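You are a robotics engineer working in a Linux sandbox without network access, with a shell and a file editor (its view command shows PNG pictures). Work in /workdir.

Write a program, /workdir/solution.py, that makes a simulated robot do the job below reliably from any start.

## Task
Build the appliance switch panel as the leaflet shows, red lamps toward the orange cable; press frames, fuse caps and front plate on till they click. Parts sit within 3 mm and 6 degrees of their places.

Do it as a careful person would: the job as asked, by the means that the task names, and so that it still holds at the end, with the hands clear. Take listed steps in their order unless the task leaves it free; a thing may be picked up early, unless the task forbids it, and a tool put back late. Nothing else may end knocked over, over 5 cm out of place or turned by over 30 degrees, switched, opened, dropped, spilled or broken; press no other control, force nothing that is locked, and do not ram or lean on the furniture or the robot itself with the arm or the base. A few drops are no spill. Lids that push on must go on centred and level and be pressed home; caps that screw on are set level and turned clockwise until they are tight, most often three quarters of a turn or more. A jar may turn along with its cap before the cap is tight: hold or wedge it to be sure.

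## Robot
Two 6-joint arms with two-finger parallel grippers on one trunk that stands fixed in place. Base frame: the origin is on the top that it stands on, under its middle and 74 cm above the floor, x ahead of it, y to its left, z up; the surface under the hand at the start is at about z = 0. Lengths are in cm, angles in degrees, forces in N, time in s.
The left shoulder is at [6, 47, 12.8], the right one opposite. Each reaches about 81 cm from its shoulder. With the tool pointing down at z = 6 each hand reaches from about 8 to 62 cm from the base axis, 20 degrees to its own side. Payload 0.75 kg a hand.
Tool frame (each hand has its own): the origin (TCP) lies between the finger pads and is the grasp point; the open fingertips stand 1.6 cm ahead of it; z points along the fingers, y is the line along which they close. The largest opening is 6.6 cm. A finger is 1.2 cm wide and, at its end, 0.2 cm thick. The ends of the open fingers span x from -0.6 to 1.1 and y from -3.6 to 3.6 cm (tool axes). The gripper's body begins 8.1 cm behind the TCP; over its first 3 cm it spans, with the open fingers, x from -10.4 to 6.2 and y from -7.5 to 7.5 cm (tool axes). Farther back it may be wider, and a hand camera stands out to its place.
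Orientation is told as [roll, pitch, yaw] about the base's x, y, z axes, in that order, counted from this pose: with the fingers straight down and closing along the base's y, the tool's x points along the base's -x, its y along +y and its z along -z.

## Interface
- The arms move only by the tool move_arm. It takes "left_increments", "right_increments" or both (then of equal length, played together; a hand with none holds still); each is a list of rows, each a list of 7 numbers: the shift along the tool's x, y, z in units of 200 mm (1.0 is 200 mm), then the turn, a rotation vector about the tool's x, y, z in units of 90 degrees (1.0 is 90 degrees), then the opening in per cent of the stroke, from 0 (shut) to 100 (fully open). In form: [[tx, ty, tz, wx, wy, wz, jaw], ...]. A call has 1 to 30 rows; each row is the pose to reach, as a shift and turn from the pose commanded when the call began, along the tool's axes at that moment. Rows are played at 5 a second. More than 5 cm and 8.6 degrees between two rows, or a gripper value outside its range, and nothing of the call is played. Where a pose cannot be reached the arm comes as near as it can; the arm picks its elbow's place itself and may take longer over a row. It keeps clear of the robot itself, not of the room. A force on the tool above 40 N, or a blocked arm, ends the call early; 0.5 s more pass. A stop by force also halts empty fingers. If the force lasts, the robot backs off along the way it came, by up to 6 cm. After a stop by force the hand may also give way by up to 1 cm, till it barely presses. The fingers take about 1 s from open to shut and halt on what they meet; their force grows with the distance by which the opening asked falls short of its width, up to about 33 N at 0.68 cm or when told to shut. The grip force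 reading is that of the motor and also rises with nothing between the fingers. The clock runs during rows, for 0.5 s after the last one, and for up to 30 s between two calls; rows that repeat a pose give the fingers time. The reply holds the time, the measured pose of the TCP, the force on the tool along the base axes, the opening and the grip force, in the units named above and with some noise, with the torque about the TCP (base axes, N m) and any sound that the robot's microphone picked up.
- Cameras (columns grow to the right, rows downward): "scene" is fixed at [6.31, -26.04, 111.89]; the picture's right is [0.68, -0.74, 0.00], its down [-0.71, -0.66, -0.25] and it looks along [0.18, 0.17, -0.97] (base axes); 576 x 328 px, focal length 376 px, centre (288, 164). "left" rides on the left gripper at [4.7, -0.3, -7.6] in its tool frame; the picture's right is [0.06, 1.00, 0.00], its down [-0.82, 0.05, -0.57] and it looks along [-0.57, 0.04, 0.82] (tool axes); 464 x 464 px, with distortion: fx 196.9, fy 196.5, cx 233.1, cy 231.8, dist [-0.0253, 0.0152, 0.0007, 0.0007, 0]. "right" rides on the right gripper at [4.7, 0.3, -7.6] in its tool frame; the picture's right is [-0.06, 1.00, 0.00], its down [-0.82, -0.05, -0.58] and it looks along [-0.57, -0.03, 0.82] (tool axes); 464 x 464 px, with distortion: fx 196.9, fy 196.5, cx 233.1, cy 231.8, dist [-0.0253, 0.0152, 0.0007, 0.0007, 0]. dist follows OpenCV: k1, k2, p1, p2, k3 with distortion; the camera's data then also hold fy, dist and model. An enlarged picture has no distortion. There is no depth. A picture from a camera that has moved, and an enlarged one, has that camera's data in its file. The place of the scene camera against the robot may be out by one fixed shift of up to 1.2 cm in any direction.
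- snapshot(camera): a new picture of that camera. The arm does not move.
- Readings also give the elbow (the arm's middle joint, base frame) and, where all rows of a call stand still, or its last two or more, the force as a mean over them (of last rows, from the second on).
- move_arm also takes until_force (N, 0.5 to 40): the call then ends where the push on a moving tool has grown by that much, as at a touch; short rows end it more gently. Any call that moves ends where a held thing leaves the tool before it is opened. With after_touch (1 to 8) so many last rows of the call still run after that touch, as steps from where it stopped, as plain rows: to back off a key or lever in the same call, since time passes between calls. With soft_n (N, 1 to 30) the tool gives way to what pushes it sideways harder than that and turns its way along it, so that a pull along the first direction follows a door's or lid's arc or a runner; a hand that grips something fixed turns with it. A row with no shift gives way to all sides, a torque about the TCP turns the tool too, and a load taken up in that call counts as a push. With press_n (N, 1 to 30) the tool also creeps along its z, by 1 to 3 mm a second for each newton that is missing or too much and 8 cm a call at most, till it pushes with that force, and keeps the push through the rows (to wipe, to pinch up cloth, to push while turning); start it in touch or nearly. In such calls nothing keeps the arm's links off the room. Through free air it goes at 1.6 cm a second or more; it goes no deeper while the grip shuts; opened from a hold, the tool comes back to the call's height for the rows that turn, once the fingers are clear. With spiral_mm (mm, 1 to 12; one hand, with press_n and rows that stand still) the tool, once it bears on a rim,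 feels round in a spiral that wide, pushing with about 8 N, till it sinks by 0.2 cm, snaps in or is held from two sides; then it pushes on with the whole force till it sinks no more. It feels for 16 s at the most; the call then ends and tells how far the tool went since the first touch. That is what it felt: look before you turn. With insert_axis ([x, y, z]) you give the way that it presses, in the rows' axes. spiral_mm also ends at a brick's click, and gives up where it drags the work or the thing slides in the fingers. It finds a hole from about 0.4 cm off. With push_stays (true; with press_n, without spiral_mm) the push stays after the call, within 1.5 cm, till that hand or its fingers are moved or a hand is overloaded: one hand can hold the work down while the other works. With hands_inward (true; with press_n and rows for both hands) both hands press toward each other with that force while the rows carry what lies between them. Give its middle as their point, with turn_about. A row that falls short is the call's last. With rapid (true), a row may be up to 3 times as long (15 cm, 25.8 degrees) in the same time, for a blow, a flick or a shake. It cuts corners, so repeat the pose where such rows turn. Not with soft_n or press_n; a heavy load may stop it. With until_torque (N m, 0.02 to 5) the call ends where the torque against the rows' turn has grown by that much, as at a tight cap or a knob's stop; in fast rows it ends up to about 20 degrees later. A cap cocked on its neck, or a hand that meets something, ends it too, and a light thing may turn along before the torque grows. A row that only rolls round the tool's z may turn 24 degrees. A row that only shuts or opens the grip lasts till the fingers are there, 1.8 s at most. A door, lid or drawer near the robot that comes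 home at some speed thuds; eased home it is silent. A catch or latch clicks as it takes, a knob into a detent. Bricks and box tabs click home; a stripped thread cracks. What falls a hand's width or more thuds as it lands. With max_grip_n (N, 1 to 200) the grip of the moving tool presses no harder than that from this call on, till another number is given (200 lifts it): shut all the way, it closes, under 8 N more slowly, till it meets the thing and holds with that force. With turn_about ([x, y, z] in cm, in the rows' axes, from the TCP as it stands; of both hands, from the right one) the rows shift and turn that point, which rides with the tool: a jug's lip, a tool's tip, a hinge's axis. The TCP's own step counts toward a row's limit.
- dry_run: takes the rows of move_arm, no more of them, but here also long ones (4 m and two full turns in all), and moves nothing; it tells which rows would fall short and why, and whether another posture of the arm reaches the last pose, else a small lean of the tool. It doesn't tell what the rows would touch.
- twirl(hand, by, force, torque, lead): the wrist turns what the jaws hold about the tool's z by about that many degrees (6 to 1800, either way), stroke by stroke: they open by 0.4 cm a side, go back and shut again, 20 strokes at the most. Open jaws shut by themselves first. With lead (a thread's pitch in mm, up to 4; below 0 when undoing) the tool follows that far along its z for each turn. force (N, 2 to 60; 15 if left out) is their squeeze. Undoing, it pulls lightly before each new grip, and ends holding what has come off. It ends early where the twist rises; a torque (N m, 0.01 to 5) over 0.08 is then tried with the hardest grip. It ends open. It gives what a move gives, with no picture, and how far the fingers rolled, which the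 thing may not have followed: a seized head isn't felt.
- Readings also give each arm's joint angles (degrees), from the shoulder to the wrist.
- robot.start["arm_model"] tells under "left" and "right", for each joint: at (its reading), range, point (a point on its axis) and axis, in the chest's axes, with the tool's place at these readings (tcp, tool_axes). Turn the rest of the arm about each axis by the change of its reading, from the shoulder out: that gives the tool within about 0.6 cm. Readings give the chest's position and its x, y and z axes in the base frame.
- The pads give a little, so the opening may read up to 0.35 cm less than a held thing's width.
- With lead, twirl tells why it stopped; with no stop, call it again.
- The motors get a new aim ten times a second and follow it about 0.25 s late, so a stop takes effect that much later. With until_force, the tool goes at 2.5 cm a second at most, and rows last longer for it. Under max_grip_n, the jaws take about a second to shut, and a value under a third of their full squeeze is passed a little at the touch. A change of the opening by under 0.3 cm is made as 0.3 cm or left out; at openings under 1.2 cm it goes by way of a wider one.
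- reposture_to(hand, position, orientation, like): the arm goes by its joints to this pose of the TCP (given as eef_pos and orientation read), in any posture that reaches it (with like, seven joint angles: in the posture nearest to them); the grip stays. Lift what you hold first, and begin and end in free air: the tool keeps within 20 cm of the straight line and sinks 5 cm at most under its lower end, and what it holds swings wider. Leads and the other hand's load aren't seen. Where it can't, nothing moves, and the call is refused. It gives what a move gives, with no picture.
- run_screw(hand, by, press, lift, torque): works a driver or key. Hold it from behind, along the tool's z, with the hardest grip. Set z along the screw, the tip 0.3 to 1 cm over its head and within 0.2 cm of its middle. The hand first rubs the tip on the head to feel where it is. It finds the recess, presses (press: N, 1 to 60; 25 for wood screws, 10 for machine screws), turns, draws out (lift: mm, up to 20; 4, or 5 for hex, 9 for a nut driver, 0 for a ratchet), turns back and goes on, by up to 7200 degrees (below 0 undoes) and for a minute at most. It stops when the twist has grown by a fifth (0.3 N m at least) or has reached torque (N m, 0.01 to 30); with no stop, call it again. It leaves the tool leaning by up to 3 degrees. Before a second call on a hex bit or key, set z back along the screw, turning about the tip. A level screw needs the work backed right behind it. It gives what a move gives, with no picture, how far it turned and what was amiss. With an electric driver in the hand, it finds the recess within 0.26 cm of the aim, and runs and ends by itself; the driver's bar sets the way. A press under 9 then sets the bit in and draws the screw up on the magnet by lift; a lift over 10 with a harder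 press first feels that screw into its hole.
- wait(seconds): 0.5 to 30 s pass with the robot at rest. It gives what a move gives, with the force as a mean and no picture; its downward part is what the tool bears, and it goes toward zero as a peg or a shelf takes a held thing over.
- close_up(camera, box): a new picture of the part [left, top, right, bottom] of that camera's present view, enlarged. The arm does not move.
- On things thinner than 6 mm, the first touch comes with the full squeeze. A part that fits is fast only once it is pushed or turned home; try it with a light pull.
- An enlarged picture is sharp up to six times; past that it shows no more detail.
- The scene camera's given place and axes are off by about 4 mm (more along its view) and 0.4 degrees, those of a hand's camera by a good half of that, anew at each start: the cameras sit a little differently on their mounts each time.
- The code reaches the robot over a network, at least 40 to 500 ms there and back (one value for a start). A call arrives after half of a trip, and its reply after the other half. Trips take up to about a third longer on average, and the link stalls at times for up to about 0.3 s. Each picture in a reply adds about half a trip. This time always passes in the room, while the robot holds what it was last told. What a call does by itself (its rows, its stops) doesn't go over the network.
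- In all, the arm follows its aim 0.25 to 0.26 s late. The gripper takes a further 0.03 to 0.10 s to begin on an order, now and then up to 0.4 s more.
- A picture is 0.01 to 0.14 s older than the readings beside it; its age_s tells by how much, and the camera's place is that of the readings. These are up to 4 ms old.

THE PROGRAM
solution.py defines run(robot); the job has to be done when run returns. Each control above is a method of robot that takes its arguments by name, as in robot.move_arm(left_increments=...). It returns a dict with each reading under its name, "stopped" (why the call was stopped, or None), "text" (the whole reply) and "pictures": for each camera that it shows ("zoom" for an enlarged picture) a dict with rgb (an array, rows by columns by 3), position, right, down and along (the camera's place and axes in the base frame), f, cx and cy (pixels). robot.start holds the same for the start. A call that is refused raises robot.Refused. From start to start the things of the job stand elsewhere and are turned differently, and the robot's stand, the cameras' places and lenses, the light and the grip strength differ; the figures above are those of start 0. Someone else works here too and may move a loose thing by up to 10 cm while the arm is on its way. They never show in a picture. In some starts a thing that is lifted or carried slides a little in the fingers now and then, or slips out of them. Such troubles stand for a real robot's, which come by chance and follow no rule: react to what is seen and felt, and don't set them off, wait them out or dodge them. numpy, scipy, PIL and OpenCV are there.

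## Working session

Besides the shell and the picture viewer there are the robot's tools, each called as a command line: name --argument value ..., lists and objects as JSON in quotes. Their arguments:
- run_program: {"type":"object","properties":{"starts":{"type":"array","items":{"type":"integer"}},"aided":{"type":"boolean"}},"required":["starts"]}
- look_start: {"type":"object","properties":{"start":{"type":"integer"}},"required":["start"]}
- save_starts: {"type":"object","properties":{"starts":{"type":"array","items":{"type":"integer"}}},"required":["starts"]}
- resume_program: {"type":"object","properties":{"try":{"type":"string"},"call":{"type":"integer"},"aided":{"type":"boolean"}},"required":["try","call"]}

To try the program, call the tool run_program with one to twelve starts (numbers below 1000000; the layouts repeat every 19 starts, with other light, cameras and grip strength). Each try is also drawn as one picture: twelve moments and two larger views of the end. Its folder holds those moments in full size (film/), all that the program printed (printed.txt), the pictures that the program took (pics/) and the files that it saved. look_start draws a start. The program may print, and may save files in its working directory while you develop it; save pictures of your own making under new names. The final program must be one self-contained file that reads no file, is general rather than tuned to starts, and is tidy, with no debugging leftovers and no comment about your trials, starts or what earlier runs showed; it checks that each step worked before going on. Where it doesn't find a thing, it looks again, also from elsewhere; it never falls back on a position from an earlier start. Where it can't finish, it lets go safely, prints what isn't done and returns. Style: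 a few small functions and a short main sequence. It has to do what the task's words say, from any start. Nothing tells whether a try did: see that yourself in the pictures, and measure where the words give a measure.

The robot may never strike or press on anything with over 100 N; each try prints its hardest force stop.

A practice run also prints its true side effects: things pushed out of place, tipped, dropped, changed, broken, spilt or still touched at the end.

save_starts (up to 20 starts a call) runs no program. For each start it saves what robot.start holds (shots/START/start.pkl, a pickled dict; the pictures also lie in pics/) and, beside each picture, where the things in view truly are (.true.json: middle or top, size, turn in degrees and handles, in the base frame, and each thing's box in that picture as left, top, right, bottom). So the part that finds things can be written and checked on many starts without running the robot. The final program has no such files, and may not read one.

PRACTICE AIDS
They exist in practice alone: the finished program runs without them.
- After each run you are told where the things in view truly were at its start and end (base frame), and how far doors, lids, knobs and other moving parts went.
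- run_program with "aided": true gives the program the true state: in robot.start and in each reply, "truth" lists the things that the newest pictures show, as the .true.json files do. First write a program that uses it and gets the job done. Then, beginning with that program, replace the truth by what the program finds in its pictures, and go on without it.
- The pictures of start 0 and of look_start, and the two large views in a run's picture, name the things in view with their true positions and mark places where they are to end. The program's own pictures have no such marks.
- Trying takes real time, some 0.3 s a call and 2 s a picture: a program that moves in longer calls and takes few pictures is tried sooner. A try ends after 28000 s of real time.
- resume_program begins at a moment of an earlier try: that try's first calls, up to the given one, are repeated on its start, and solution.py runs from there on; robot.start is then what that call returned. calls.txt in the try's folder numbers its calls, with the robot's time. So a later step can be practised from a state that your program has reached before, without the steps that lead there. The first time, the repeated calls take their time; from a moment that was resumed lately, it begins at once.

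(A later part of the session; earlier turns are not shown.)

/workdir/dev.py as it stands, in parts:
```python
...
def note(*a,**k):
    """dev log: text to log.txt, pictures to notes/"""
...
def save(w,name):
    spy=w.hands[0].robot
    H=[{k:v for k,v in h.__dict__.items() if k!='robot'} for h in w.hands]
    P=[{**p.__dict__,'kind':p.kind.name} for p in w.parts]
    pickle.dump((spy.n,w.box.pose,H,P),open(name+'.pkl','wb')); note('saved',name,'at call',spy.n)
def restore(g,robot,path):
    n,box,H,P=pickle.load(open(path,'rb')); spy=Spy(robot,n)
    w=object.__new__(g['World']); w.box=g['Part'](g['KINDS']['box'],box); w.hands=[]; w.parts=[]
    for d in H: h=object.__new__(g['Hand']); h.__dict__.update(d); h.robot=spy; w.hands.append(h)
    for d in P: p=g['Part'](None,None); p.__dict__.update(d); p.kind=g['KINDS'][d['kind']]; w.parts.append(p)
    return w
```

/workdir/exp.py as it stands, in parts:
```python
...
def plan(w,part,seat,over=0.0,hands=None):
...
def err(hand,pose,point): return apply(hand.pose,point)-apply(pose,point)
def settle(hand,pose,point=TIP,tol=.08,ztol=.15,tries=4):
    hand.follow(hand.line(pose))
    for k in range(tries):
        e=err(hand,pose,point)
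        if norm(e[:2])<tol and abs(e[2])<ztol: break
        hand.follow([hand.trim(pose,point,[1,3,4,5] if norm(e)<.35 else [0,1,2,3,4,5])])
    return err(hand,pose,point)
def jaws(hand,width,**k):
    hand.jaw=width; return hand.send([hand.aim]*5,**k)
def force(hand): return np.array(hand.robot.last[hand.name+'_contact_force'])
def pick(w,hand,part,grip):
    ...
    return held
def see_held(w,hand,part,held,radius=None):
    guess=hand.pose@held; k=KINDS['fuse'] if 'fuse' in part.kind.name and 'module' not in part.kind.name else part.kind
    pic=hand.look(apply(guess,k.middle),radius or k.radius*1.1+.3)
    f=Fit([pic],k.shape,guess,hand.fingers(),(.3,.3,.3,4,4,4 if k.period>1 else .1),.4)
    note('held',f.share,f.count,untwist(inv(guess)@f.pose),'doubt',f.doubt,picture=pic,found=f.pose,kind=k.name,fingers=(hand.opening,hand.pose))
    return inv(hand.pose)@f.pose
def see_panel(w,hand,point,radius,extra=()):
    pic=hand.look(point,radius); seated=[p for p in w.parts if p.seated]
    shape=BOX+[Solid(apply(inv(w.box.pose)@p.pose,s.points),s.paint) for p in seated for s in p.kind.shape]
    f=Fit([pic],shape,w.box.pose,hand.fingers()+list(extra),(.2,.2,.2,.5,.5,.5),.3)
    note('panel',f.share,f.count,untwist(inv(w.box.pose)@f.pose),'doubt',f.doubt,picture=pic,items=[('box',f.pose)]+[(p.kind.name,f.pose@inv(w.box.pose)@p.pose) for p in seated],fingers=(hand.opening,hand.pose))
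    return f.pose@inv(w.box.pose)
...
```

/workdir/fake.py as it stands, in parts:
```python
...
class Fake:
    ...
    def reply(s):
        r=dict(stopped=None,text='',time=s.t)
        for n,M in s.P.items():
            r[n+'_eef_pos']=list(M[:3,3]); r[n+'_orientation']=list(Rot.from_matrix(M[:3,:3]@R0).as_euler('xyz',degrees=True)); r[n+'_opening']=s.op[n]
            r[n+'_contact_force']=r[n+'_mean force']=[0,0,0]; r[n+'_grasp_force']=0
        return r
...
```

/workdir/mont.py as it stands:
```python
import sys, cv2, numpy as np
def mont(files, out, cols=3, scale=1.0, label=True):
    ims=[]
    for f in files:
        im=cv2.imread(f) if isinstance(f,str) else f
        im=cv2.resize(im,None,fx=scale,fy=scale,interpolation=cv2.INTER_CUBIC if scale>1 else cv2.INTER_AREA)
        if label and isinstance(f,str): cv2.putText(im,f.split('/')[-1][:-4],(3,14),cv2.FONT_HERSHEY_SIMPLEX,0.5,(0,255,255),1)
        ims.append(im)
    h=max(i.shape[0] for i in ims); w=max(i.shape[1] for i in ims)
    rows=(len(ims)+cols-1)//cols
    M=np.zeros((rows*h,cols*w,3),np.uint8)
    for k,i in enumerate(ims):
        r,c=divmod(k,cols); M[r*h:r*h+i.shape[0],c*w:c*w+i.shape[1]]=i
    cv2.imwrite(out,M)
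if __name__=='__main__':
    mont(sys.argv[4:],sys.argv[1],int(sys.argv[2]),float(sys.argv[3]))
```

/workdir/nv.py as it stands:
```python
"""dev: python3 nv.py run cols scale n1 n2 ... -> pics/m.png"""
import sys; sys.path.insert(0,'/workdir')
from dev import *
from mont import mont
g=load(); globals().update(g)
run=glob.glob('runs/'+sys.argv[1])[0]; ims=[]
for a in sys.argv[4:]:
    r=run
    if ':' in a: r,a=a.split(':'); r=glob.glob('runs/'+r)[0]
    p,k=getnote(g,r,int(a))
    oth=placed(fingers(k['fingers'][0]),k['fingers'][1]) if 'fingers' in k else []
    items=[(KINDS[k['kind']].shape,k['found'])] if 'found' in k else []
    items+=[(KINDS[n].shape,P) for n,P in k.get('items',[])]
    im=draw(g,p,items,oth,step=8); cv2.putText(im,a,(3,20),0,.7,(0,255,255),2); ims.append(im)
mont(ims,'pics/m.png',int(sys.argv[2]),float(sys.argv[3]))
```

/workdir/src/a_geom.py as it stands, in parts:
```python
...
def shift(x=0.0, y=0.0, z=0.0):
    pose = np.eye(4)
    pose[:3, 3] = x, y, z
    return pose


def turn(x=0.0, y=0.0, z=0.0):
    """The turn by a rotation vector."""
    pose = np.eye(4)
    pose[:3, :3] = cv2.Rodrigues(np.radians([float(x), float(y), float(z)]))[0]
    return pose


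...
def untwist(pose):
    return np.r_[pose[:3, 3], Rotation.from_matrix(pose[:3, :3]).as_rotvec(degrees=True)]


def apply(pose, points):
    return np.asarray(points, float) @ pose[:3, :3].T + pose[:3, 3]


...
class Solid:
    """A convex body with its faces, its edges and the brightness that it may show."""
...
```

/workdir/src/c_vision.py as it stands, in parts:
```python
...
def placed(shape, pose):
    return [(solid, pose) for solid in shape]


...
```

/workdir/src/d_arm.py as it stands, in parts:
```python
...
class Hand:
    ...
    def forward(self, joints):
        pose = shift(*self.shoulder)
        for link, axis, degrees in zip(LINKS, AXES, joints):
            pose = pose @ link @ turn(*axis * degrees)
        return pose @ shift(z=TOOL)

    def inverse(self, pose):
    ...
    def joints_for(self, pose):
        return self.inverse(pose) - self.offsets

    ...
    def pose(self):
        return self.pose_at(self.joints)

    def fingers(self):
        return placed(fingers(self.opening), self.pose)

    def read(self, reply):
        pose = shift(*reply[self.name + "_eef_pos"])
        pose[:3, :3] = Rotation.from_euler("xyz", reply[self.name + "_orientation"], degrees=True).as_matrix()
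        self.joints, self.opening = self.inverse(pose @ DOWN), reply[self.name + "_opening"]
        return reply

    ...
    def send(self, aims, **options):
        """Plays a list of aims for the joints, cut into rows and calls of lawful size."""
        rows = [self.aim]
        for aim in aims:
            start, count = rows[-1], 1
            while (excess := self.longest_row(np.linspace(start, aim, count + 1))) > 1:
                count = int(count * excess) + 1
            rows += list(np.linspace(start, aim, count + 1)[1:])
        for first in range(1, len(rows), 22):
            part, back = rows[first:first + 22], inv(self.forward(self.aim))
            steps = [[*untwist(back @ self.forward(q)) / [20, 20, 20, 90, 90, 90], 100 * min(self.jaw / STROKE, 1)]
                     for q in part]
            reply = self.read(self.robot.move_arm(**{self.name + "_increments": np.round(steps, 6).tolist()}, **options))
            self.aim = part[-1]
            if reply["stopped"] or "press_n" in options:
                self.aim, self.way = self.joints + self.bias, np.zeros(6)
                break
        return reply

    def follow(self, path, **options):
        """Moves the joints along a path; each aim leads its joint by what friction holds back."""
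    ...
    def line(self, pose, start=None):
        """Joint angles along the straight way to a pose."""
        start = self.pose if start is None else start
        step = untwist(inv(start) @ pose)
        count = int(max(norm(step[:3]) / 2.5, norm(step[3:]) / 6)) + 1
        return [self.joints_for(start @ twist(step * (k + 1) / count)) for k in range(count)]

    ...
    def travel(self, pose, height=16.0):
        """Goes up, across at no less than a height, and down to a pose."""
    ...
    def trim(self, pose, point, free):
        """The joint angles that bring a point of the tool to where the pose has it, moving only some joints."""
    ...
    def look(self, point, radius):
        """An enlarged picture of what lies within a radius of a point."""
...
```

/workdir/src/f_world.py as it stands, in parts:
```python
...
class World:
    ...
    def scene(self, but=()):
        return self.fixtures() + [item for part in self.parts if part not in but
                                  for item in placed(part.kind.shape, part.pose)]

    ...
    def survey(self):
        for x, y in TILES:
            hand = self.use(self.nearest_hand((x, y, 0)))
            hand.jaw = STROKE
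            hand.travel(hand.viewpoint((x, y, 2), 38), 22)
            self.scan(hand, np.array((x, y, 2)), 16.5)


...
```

```bash
cd /workdir; python3 - <<'E'
s=open('src/d_arm.py').read()
s=s.replace('''            if reply["stopped"] or "press_n" in options:
                self.aim, self.way = self.joints + self.bias, np.zeros(6)''','''            if reply["stopped"]:
                self.aim, self.way = self.joints.copy(), np.zeros(6)''')
open('src/d_arm.py','w').write(s)
s=open('exp.py').read()
a=s.index("def see_panel")
s=s[:a]+'''def see_panel(w,hand,point,radius,extra=(),reach=.5):
    pic=hand.look(point,radius); seated=[p for p in w.parts if p.seated]
    shape=BOX+[Solid(apply(inv(w.box.pose)@p.pose,s.points),s.paint) for p in seated for s in p.kind.shape]
    f=Fit([pic],shape,w.box.pose,hand.fingers()+list(extra),(.5,.5,.2,.4,.4,1.5),reach)
    fix=f.pose@inv(w.box.pose)
    note('panel',f.share,f.count,untwist(inv(w.box.pose)@f.pose),picture=pic,items=[('box',f.pose)]+[(p.kind.name,fix@p.pose) for p in seated],fingers=(hand.opening,hand.pose))
    if f.share>.4:
        for p in seated+[w.box]: p.pose=fix@p.pose
def press(hand,most=32):
    start=hand.forward(hand.aim); p0=hand.pose[:3,3]; inward=(hand.shoulder-p0)*[1,1,0]; way=inward/norm(inward)*.15-[0,0,1]
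    for d in np.arange(.4,4,.4):
        r=hand.send([hand.inverse(shift(*way*d)@start)]*2); F=force(hand)
        if 'heard' in r['text'] or F[2]>most or r['stopped']: break
    note('pressed',d,hand.pose[:3,3]-p0,F,'heard' in r['text'])
    hand.send([hand.inverse(shift(z=.3)@start)]); return 'snap' in r['text']
def insert(w,hand,part,held,seat,entry,tol,low=0,near=8,depth=.45):
    """seat(): its pose now"""
    hand.travel(shift(z=entry+1.2)@seat()@inv(held))
    for k in range(8):
        held=see_held(w,hand,part,held); see_panel(w,hand,seat()[:3,3],near,placed(part.kind.shape,hand.pose@held))
        goal=seat()@inv(held); pt=held[:3,3]
        if k: note('blocked at',err(hand,goal,pt))
        e=settle(hand,shift(z=entry+.3)@goal,pt,tol,.15,8); rot=untwist(hand.pose@inv(goal))[3:]
        hand.follow([hand.trim(shift(z=entry-depth)@goal,pt,[1,3,4,5])]); e2=err(hand,goal,pt)
        note('try',k,e,rot,'->',e2,force(hand))
        if e2[2]<entry-.2: break
    hand.follow(hand.line(shift(z=low-.15)@goal)); note('down',err(hand,goal,pt),force(hand))
    return held
def release(w,hand,part,grip,seat,room=.7):
    jaws(hand,min(grip.width+room,6.6)); hand.follow(hand.line(shift(z=4)@hand.pose))
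    see_panel(w,hand,seat()[:3,3],8,placed(part.kind.shape,seat()))
    pic=hand.look(apply(seat(),part.kind.middle),part.kind.radius*1.1+.3)
    f=Fit([pic],part.kind.shape,seat(),w.scene([part])+hand.fingers(),(.2,.2,.3,3,3,3),.3)
    note('seated',part.kind.name,f.share,untwist(inv(seat())@f.pose),picture=pic,found=f.pose,kind=part.kind.name,fingers=(hand.opening,hand.pose)); part.pose=seat(); part.seated=True
'''
open('exp.py','w').write(s)
E
cat > solution.py <<'E'
import sys; sys.path.insert(0,'/workdir')
import os; os.environ['OMP_NUM_THREADS']='1'; os.environ['OPENBLAS_NUM_THREADS']='1'
from exp import *
import traceback
def run(robot):
    try:
        w=restore(g,robot,'/workdir/runs/019_start1/survey.pkl')
        def loose(n): return [p for p in w.parts if p.kind.name==n and not p.seated][0]
        jobs=[('frame',shift(3)),('frame',shift(-3))]+[(c+' switch',shift(3,y,-1.55)) for c,y in zip(('blue','green','black','yellow'),SLOTS)]+[('fuse module',shift(-3,y,-1.55)) for y in SLOTS]
        for name,rel in jobs:
            part=loose(name); hand,grip,s=plan(w,part,w.box.pose@rel); rel=inv(w.box.pose)@s; seat=lambda:w.box.pose@rel
            held=pick(w,hand,part,grip); held=see_held(w,hand,part,held)
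            held=insert(w,hand,part,held,seat,*((.92,.1) if name=='frame' else (2.15,.04)))
            if name=='frame': press(hand)
            release(w,hand,part,grip,seat)
            save(w,f's{sum(p.seated for p in w.parts)}')
    except Exception:
        note(traceback.format_exc()); print('crash',traceback.format_exc()[-300:])
E
```

```text
(no output)
```

resume_program --try "019_start1" --call 76

```text
start 1: the program ran to its end; ended at 412 s after 219 calls; force stops 0; side effects: none; picture: runs/022_start1/film.png
truly, at the start (base frame, cm): fridge switch module middle [14.1, -5.8, 1.9], turned 131.0 degrees; fuse module middle [34.3, -14.0, 3.3], turned -86.0 degrees; cartridge fuse middle [23.0, -15.1, 2.5], turned -90.0 degrees; hood switch module middle [24.8, 28.1, 3.1], turned -105.0 degrees; fuse module middle [33.6, -25.5, 3.3], turned -49.0 degrees; washer switch module middle [22.9, 17.2, 3.1], turned -27.0 degrees; fuse module middle [44.0, -22.5, 3.3], turned 93.0 degrees; fuse module middle [33.5, -36.6, 3.3], turned -65.0 degrees; grid frame middle [45.5, 22.0, 2.3], turned -90.0 degrees; grid frame middle [36.7, 22.0, 2.3], turned -90.0 degrees; fuse cap middle [27.7, -14.0, 2.1], turned -90.0 degrees; fuse cap middle [27.7, -19.2, 2.1], turned -90.0 degrees; fuse cap middle [27.7, -24.4, 2.1], turned -90.0 degrees; fuse cap middle [27.7, -29.6, 2.1], turned -90.0 degrees; front plate middle [45.5, -32.5, 3.9], turned -90.0 degrees; switch box middle [34.5, 1.0, 4.3], turned -90.0 degrees
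truly, at the end (base frame, cm): fridge switch module middle [36.5, 4.9, 6.9], turned -90.0 degrees; fuse module middle [34.3, -14.0, 3.3], turned -86.0 degrees; cartridge fuse middle [23.0, -15.1, 2.5], turned -90.0 degrees; hood switch module middle [36.2, 2.4, 8.1], turned -90.0 degrees; fuse module middle [33.6, -25.5, 3.3], turned -49.0 degrees; cartridge fuse middle [23.0, -22.3, 2.5], turned -90.0 degrees; washer switch module middle [36.5, -0.2, 6.9], turned -91.0 degrees; fuse module middle [44.0, -22.5, 3.3], turned 93.0 degrees; cartridge fuse middle [23.0, -18.7, 2.5], turned -90.0 degrees; hob switch module middle [29.4, 41.9, 3.1], turned 30.0 degrees; fuse module middle [33.5, -36.6, 3.3], turned -65.0 degrees; cartridge fuse middle [23.0, -25.9, 2.5], turned -90.0 degrees; grid frame middle [36.4, 1.1, 6.9], turned -90.0 degrees; grid frame middle [30.4, 1.1, 6.9], turned 90.0 degrees; fuse cap middle [27.7, -14.0, 2.1], turned -90.0 degrees; fuse cap middle [27.7, -19.2, 2.1], turned -90.0 degrees
crash Traceback (most recent call last):
  File "solution.py", line 11, in run
    part=loose(name); hand,grip,s=plan(w,part,w.box.pose@rel); rel=inv(w.box.pose)@s; seat=lambda:w.box.pose@rel
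                      ^^^^^^^^^^^
TypeError: cannot unpack non-iterable NoneType object
```

```bash
cd /workdir; grep -v '^recognise\|^lifted\|^at grip' runs/022_start1/log.txt | sed 's/doubt.*#/#/; s/| None | .*\//|/' | cut -c1-200 | head -120
```

```text
plan frame left tilt 6 w 5.7 cost 0.95 gaps 0.79 0.33 [ -29.81   26.37   90.85   -5.87   59.44 -116.06] [ -55.06   38.81   60.22   -3.1    76.28 -143.79]
shut 5.62 33.3 [ 0.02 -0.04 -0.08] [-2.8  1.1  1. ]
held 0.83 713 [-0.08  0.01  0.02 -0.07 -0.08 -0.09] #2
held 0.79 716 [ 0.01 -0.02 -0.   -0.01  0.14  0.03] #3
panel 0.66 375 [-0.    0.01 -0.01  0.04 -0.21  0.14] #4
try 0 [-0.07  0.05 -0.08] [ 0.07 -0.07 -0.04] -> [-0.02 -0.05  0.56] [-0.1  1.5  2. ]
down [ 0.03 -0.05  0.1 ] [ 1.6 -2.4 11.6]
pressed 2.0 [ 0.03  0.05 -0.18] [-2.4  4.8 23. ] True
panel 0.76 571 [-0.01  0.    0.02  0.07  0.12 -0.34] #5
seated frame 0.54 [ 0.01  0.01 -0.   -0.2   0.2   0.27] #6
saved s1 at call 103
plan frame left tilt 0 w 0.79 cost 2.09 gaps 0.81 0.36 [ -38.15   21.07   99.32   -0.01   59.67 -127.24] [-64.07  32.05  71.9    0.54  76.33  26.71]
shut 0.68 33.4 [0.07 0.13 0.09] [ 2.3 -2.6 -0.1]
held 0.64 503 [-0.02  0.04  0.05  0.05  0.31 -0.18] #9
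held 0.59 496 [ 0.03  0.04  0.01 -0.1  -0.15  0.11] #10
panel 0.32 555 [ 0.16 -0.03 -0.07  0.14  0.03  0.1 ] #11
try 0 [-0.03  0.09 -0.03] [-0.19  0.19  0.11] -> [0.09 0.05 0.68] [-0.9  3.1  2.5]
down [0.13 0.08 0.02] [ 1.  -1.2 11.2]
pressed 1.6 [ 0.03 -0.02 -0.11] [-0.9  0.9 24.2] True
panel 0.28 763 [ 0.01  0.34 -0.07  0.05  0.08 -0.25] #12
seated frame 0.31 [-0.   -0.14 -0.06  0.05  0.61 -0.01] #13
saved s2 at call 131
plan blue switch left tilt 0 w 3.17 cost 1.12 gaps 2.56 0.47 [-80.76  43.35  58.94  -0.66  79.2  -31.01] [ -54.13   35.27   63.82    0.54   81.17 -143.35]
shut 3.08 33.1 [-0.03  0.12 -0.17] [-0.1  1.1  3.2]
held 0.53 556 [-0.02  0.1   0.    0.39 -0.33  0.21] #16
held 0.59 519 [-0.1   0.01  0.02  0.2  -0.2  -0.06] #17
panel 0.55 1202 [-0.12  0.17  0.04  0.17  0.   -0.27] #18
try 0 [ 0.04 -0.01  0.12] [-0.06 -0.51  0.03] -> [-0.   -0.04  1.72] [0.5 0.1 2.9]
down [ 0.05  0.02 -0.04] [ 1.6 -2.6  8.2]
panel 0.54 1316 [ 0.01 -0.02 -0.03 -0.27 -0.03 -0.3 ] #19
seated blue switch 0.68 [-0.02 -0.05 -0.01  0.06  0.09  0.1 ] #20
saved s3 at call 160
plan green switch left tilt 6 w 3.17 cost 0.9 gaps 2.55 0.38 [ -39.75   -8.6   136.22   -8.44   49.24 -108.88] [ -54.29   35.43   63.7    -3.14   76.22 -142.23]
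shut 3.08 32.6 [ 0.04  0.   -0.09] [-1.8  1.3  0.5]
held 0.66 509 [ 0.01  0.04 -0.23 -0.32 -0.28 -0.14] #23
held 0.54 519 [-0.14  0.03  0.12  2.03  1.9   0.37] #24
panel 0.54 1286 [ 0.03 -0.01 -0.03 -0.03 -0.02  0.26] #25
try 0 [ 0.   -0.03 -0.  ] [ 0.3   0.26 -0.4 ] -> [ 0.02 -0.04  2.  ] [-5.1  7.1  2.9]
held 0.52 518 [-0.01  0.06  0.02  0.28 -0.41 -0.04] #26
panel 0.55 1229 [-0.03  0.03  0.01  0.01  0.02  0.05] #27
blocked at [ 0.04 -0.01  2.01]
try 1 [-0.01 -0.06  0.01] [ 0.08  0.14 -0.03] -> [0.   0.02 1.96] [-2.4  1.9  5.5]
held 0.54 518 [ 0.04 -0.01 -0.01  0.02 -0.12 -0.05] #28
panel 0.56 1222 [ 0.03 -0.   -0.04  0.   -0.05  0.01] #29
blocked at [0.   0.02 1.98]
try 2 [ 0.03  0.01 -0.06] [-0.31 -0.12  0.04] -> [ 0.01 -0.    2.01] [-5.   6.9  3.1]
held 0.53 518 [-0.03 -0.01  0.04  0.06  0.31  0.03] #30
panel 0.55 1225 [-0.02 -0.02  0.06 -0.04  0.   -0.04] #31
blocked at [-0.01  0.01  1.99]
try 3 [0.06 0.03 0.07] [ 0.37 -0.22 -0.05] -> [ 0.08 -0.06  2.04] [-3.9  6.   4.5]
held 0.53 517 [ 0.01  0.01 -0.02 -0.02 -0.12 -0.07] #32
panel 0.56 1210 [ 0.02 -0.   -0.03 -0.04 -0.04 -0.01] #33
blocked at [ 0.07 -0.05  2.06]
try 4 [-0.   -0.01 -0.03] [0.11 0.21 0.02] -> [0.03 0.01 2.  ] [-6.8  8.7  3.2]
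held 0.53 514 [ 0.    0.01 -0.    0.05 -0.02 -0.02] #34
panel 0.55 1243 [ 0.01  0.03 -0.01  0.08 -0.    0.03] #35
blocked at [ 0.02 -0.01  2.  ]
try 5 [ 0.04 -0.   -0.04] [-0.13 -0.21 -0.06] -> [-0.04  0.    1.98] [-1.6  4.   4.3]
held 0.56 523 [-0.08 -0.12 -0.11 -2.96  1.52  0.25] #36
panel 0.55 1194 [-0.02 -0.04  0.   -0.04 -0.    0.04] #37
blocked at [-0.1  -0.08  1.86]
try 6 [0.03 0.   0.02] [ 0.44  0.15 -0.15] -> [ 0.04 -0.03  1.95] [-4.4  6.6  0.8]
down [ 0.12 -0.08  1.83] [-1.   1.8 14.8]
panel 0.54 1490 [-0.03 -0.06  0.   -0.02  0.01 -0.07] #38
seated green switch 0.23 [ 0.23 -0.21  0.39  1.79  0.04  0.18] #39
saved s4 at call 236
plan black switch left tilt 12 w 3.17 cost 1.22 gaps 2.66 0.31 [-66.01   0.4  126.17  11.75  45.11 133.92] [ -54.55   36.14   63.15   -6.84   71.12 -141.71]
shut 3.08 32.9 [ 0.01 -0.02 -0.02] [-1.8  2.   0.4]
held 0.68 436 [-0.   -0.05 -0.21 -2.27 -1.57 -0.37] #42
held 0.54 447 [-0.13  0.01  0.13  1.91  2.2   0.3 ] #43
panel 0.54 1382 [ 0.02  0.03 -0.03  0.19  0.02 -0.09] #44
try 0 [-0.02  0.04 -0.13] [-0.05  0.18 -0.02] -> [0.08 0.01 2.06] [-3.4  5.3  5.7]
held 0.61 401 [ 0.03  0.2   0.18  6.3  -1.18 -0.09] #45
panel 0.54 1426 [-0.    0.02  0.02  0.1   0.04  0.09] #46
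blocked at [0.11 0.18 2.22]
try 1 [ 0.04  0.01 -0.04] [-0.04  0.04  0.07] -> [ 0.09 -0.08  2.2 ] [-2.5  4.3  4.7]
held 0.62 394 [-0.02 -0.1   0.   -2.92  0.1  -0.03] #47
panel 0.52 1319 [ 0.01 -0.01  0.02  0.11 -0.06  0.08] #48
blocked at [ 0.06 -0.18  2.19]
try 2 [-0.01  0.01 -0.14] [ 0.34  0.35 -0.11] -> [0.04 0.04 2.12] [-7.  10.1  5.6]
held 0.49 440 [ 0.05 -0.09 -0.02 -1.77 -0.02  0.01] #49
panel 0.52 1422 [ 0.04 -0.02 -0.03 -0.2  -0.01 -0.18] #50
blocked at [ 0.05 -0.01  2.12]
try 3 [-0.01  0.12 -0.17] [0.87 0.41 0.36] -> [-0.03  0.06  1.6 ] [-4.7  5.4 -1.8]
down [ 0.05 -0.01  0.29] [ 5.6 -6.1  2.1]
panel 0.51 1489 [-0.08 -0.02 -0.   -0.    0.07  0.04] #51
seated black switch 0.66 [ 0.04  0.1   0.03  2.07  0.05 -0.2 ] #52
saved s5 at call 295
Traceback (most recent call last):
  File "solution.py", line 11, in run
    part=loose(name); hand,grip,s=plan(w,part,w.box.pose@rel); rel=inv(w.box.pose)@s; seat=lambda:w.box.pose@rel
                      ^^^^^^^^^^^
TypeError: cannot unpack non-iterable NoneType object
```

```bash
cd /workdir; python3 nv.py 022_start1 3 1.0 11 12 23 24 26 27 39 43 52
```

```text
(no output)
```

View /workdir/pics/m.png

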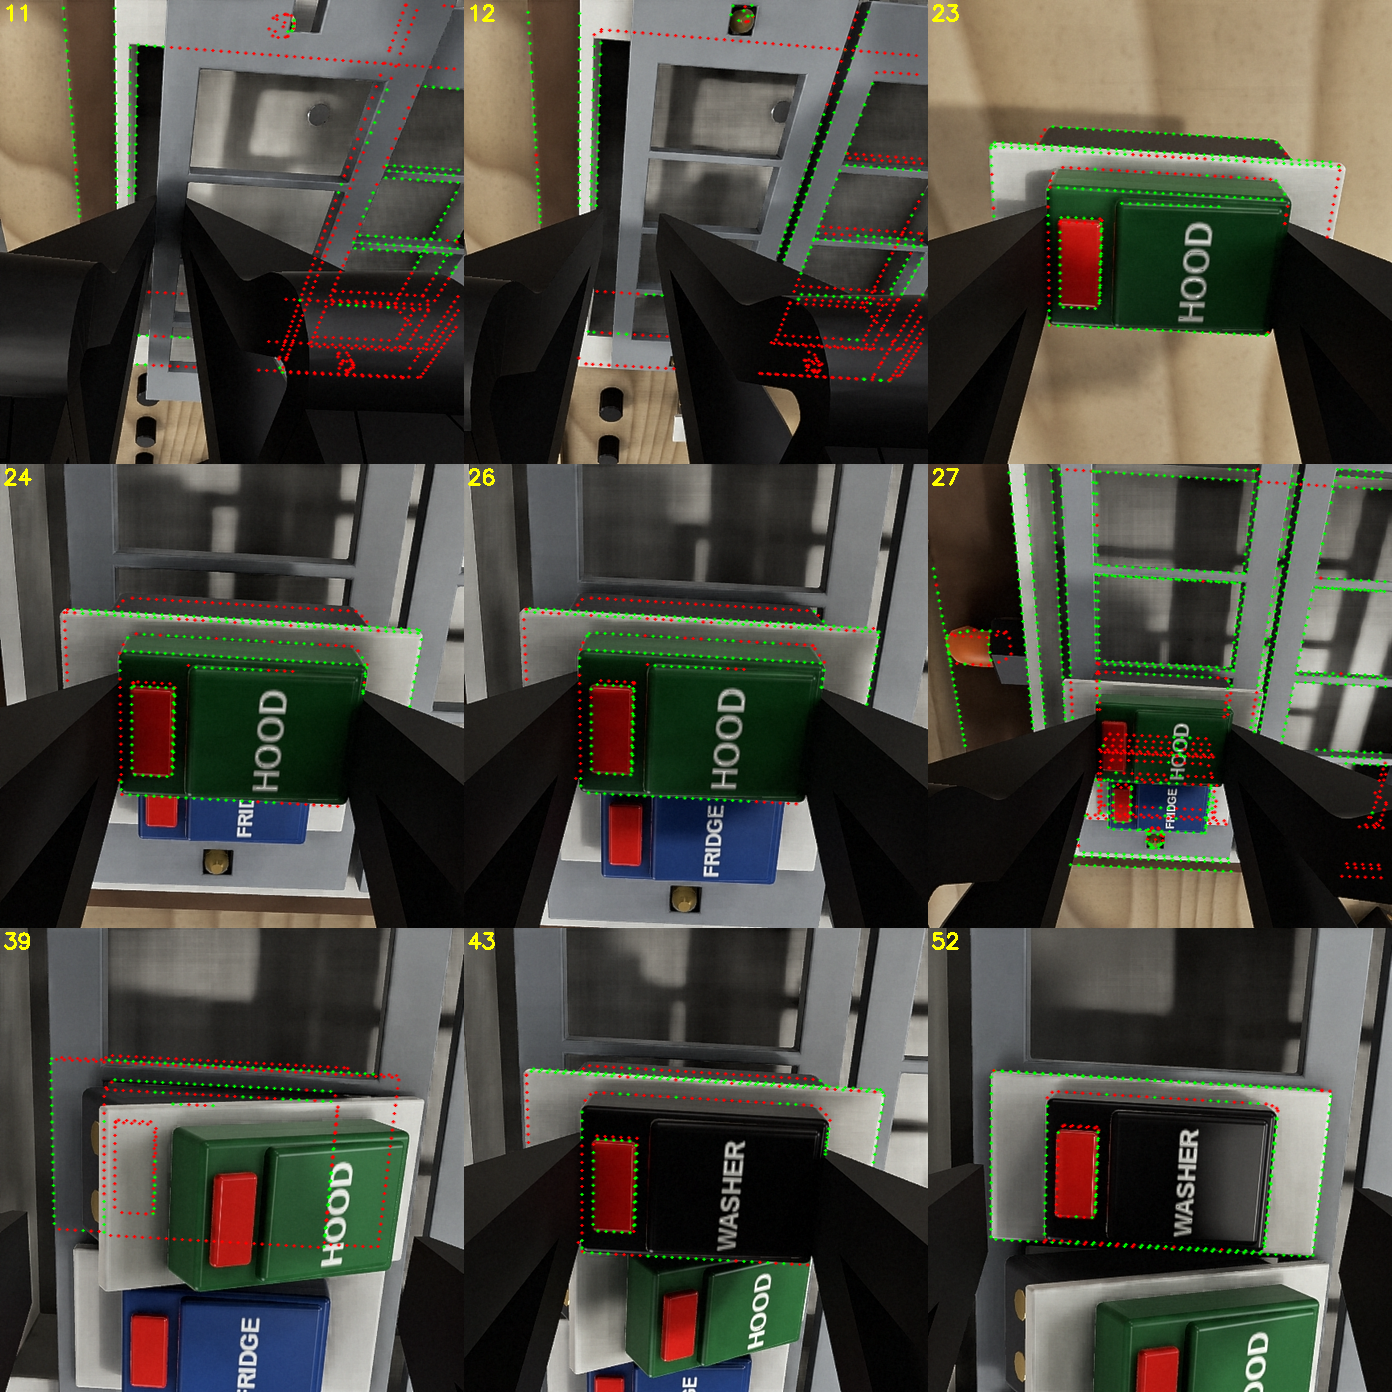

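```bash
cd /workdir; sed -n '159,161p' runs/022_start1/calls.txt; python3 - <<'E'
s=open('exp.py').read()
s=s.replace('''f=Fit([pic],k.shape,guess,hand.fingers(),(.3,.3,.3,4,4,4 if k.period>1 else .1),.4)''','''f=Fit([pic],k.shape,guess,hand.fingers(),spread,.4)''').replace("def see_held(w,hand,part,held,radius=None):","def see_held(w,hand,part,held,radius=None,spread=(.3,.3,.3,.3,.1,.3)):")
s+='''
def resync(hand):
    P=hand.forward(hand.aim); r=hand.robot.reposture_to(hand=hand.name,position=np.round(P[:3,3],3).tolist(),orientation=np.round(Rotation.from_matrix((P@inv(DOWN))[:3,:3]).as_euler('xyz',degrees=True),3).tolist(),like=hand.robot.last[hand.name+'_joint angles'])
    q=hand.joints; hand.read(r); note('resync',hand.joints-q,hand.aim-hand.joints,r['time'])
def spiral(hand,n,mm):
    axis=hand.forward(hand.aim)[:3,:3].T@[0,0,-1]; t=hand.robot.last['time']
    r=hand.send([hand.aim]*5,press_n=n,spiral_mm=mm,insert_axis=np.round(axis,4).tolist()); hand.aim=hand.joints+hand.bias; return r['time']-t
'''
open('exp.py','w').write(s)
E
cat > solution.py <<'E'
import sys; sys.path.insert(0,'/workdir')
import os; os.environ['OMP_NUM_THREADS']='1'; os.environ['OPENBLAS_NUM_THREADS']='1'
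from exp import *
import traceback
def run(robot):
    try:
        w=restore(g,robot,'/workdir/runs/022_start1/s3.pkl')
        def loose(n): return [p for p in w.parts if p.kind.name==n and not p.seated][0]
        part=loose('green switch'); hand,grip,s=plan(w,part,w.box.pose@shift(3,1.27,-1.55)); rel=inv(w.box.pose)@s; seat=lambda:w.box.pose@rel
        held=pick(w,hand,part,grip); held=see_held(w,hand,part,held); pt=held[:3,3]
        hand.travel(shift(z=3.3)@seat()@inv(held)); save(w,'hover'); pickle.dump(held,open('held.pkl','wb'))
        note(hand.robot.dry_run(left_increments=[[0,0,0,0,0,0,0]])['text'])
        for method in('corner','dither','spiral'):
          for dx,dy in((0,0),(.18,0),(-.18,0),(0,.18),(0,-.18),(.15,.15),(-.15,-.15)):
            see_panel(w,hand,seat()[:3,3],8,placed(part.kind.shape,hand.pose@held))
            goal=seat()@inv(held); S=shift(dx,dy,2.15)@seat(); t=hand.robot.last['time']
            if method=='corner':
                c=shift(1.975,-1.08,0)
                def at(inset,z,f): return S@c@shift(-inset,inset,z)@turn(10*f,6*f,0)@inv(c)@inv(held)
                settle(hand,at(.3,.4,1),pt,.15,.2,2)
                hand.follow([hand.joints_for(P) for P in(at(.3,-.3,1),at(.3,-.4,1),at(-.3,-.4,1),at(-.3,-.4,1),at(-.3,-.4,.6),at(-.3,-.5,.3),at(-.25,-.7,0),at(0,-.9,0))])
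            if method=='dither':
                settle(hand,shift(z=.3)@S@inv(held),pt,.1,.2,2)
                hand.follow([hand.joints_for(shift(r*np.cos(a),r*np.sin(a),-.5)@S@inv(held)) for r,a in zip(np.r_[0,0,np.linspace(.1,.35,20),0],np.arange(23)*.9)])
            if method=='spiral':
                settle(hand,shift(z=.2)@S@inv(held),pt,.1,.2,2); spiral(hand,6,4)
            note('RESULT',method,dx,dy,err(hand,goal,pt),force(hand),hand.robot.last['time']-t)
            hand.follow(hand.line(shift(z=3.3-err(hand,goal,pt)[2])@hand.pose)); 
            if method=='spiral': resync(hand)
            hand.follow(hand.line(shift(z=3.3)@goal))
          see_held(w,hand,part,held,spread=(.3,.3,.3,3,3,3))
    except Exception:
        note(traceback.format_exc()); print('crash',traceback.format_exc()[-300:])
E
```

```text
159 234.4 s close_up
160 234.8 s close_up
161 240.2 s move_arm
```

resume_program --try "022_start1" --call 160

```text
start 1: the program ran to its end; ended at 254 s after 11 calls; force stops 0; side effects: gs switch2 is still touched; picture: runs/023_start1/film.png
truly, at the start (base frame, cm): fridge switch module middle [14.1, -5.8, 1.9], turned 131.0 degrees; fuse module middle [34.3, -14.0, 3.3], turned -86.0 degrees; cartridge fuse middle [23.0, -15.1, 2.5], turned -90.0 degrees; hood switch module middle [24.8, 28.1, 3.1], turned -105.0 degrees; fuse module middle [33.6, -25.5, 3.3], turned -49.0 degrees; washer switch module middle [22.9, 17.2, 3.1], turned -27.0 degrees; fuse module middle [44.0, -22.5, 3.3], turned 93.0 degrees; fuse module middle [33.5, -36.6, 3.3], turned -65.0 degrees; grid frame middle [45.5, 22.0, 2.3], turned -90.0 degrees; grid frame middle [36.7, 22.0, 2.3], turned -90.0 degrees; fuse cap middle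 [27.7, -14.0, 2.1], turned -90.0 degrees; fuse cap middle [27.7, -19.2, 2.1], turned -90.0 degrees; fuse cap middle [27.7, -24.4, 2.1], turned -90.0 degrees; fuse cap middle [27.7, -29.6, 2.1], turned -90.0 degrees; front plate middle [45.5, -32.5, 3.9], turned -90.0 degrees; switch box middle [34.5, 1.0, 4.3], turned -90.0 degrees
truly, at the end (base frame, cm): fridge switch module middle [36.4, 4.9, 6.9], turned -90.0 degrees; fuse module middle [34.3, -14.0, 3.3], turned -86.0 degrees; cartridge fuse middle [23.0, -15.1, 2.5], turned -90.0 degrees; hood switch module middle [36.4, 2.5, 9.6], turned -90.0 degrees; fuse module middle [33.6, -25.5, 3.3], turned -49.0 degrees; cartridge fuse middle [23.0, -22.3, 2.5], turned -90.0 degrees; washer switch module middle [22.9, 17.2, 3.1], turned -27.0 degrees; fuse module middle [44.0, -22.5, 3.3], turned 93.0 degrees; cartridge fuse middle [23.0, -18.7, 2.5], turned -90.0 degrees; hob switch module middle [29.4, 41.9, 3.1], turned 30.0 degrees; fuse module middle [33.5, -36.6, 3.3], turned -65.0 degrees; cartridge fuse middle [23.0, -25.9, 2.5], turned -90.0 degrees; grid frame middle [36.4, 1.1, 6.9], turned -90.0 degrees; grid frame middle [30.4, 1.2, 6.9], turned 90.0 degrees; fuse cap middle [27.7, -14.0, 2.1], turned -90.0 degrees; fuse cap middle [27.7, -19.2, 2.1], turned -90.0 degrees
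crash Traceback (most recent call last):
  File "solution.py", line 16, in run
    goal=seat()@inv(held); S=shift(dx,dy,2.15)@seat(); t=hand.robot.last['time']
                                                         ~~~~~~~~~~~~~~~^^^^^^^^
KeyError: 'time'
```

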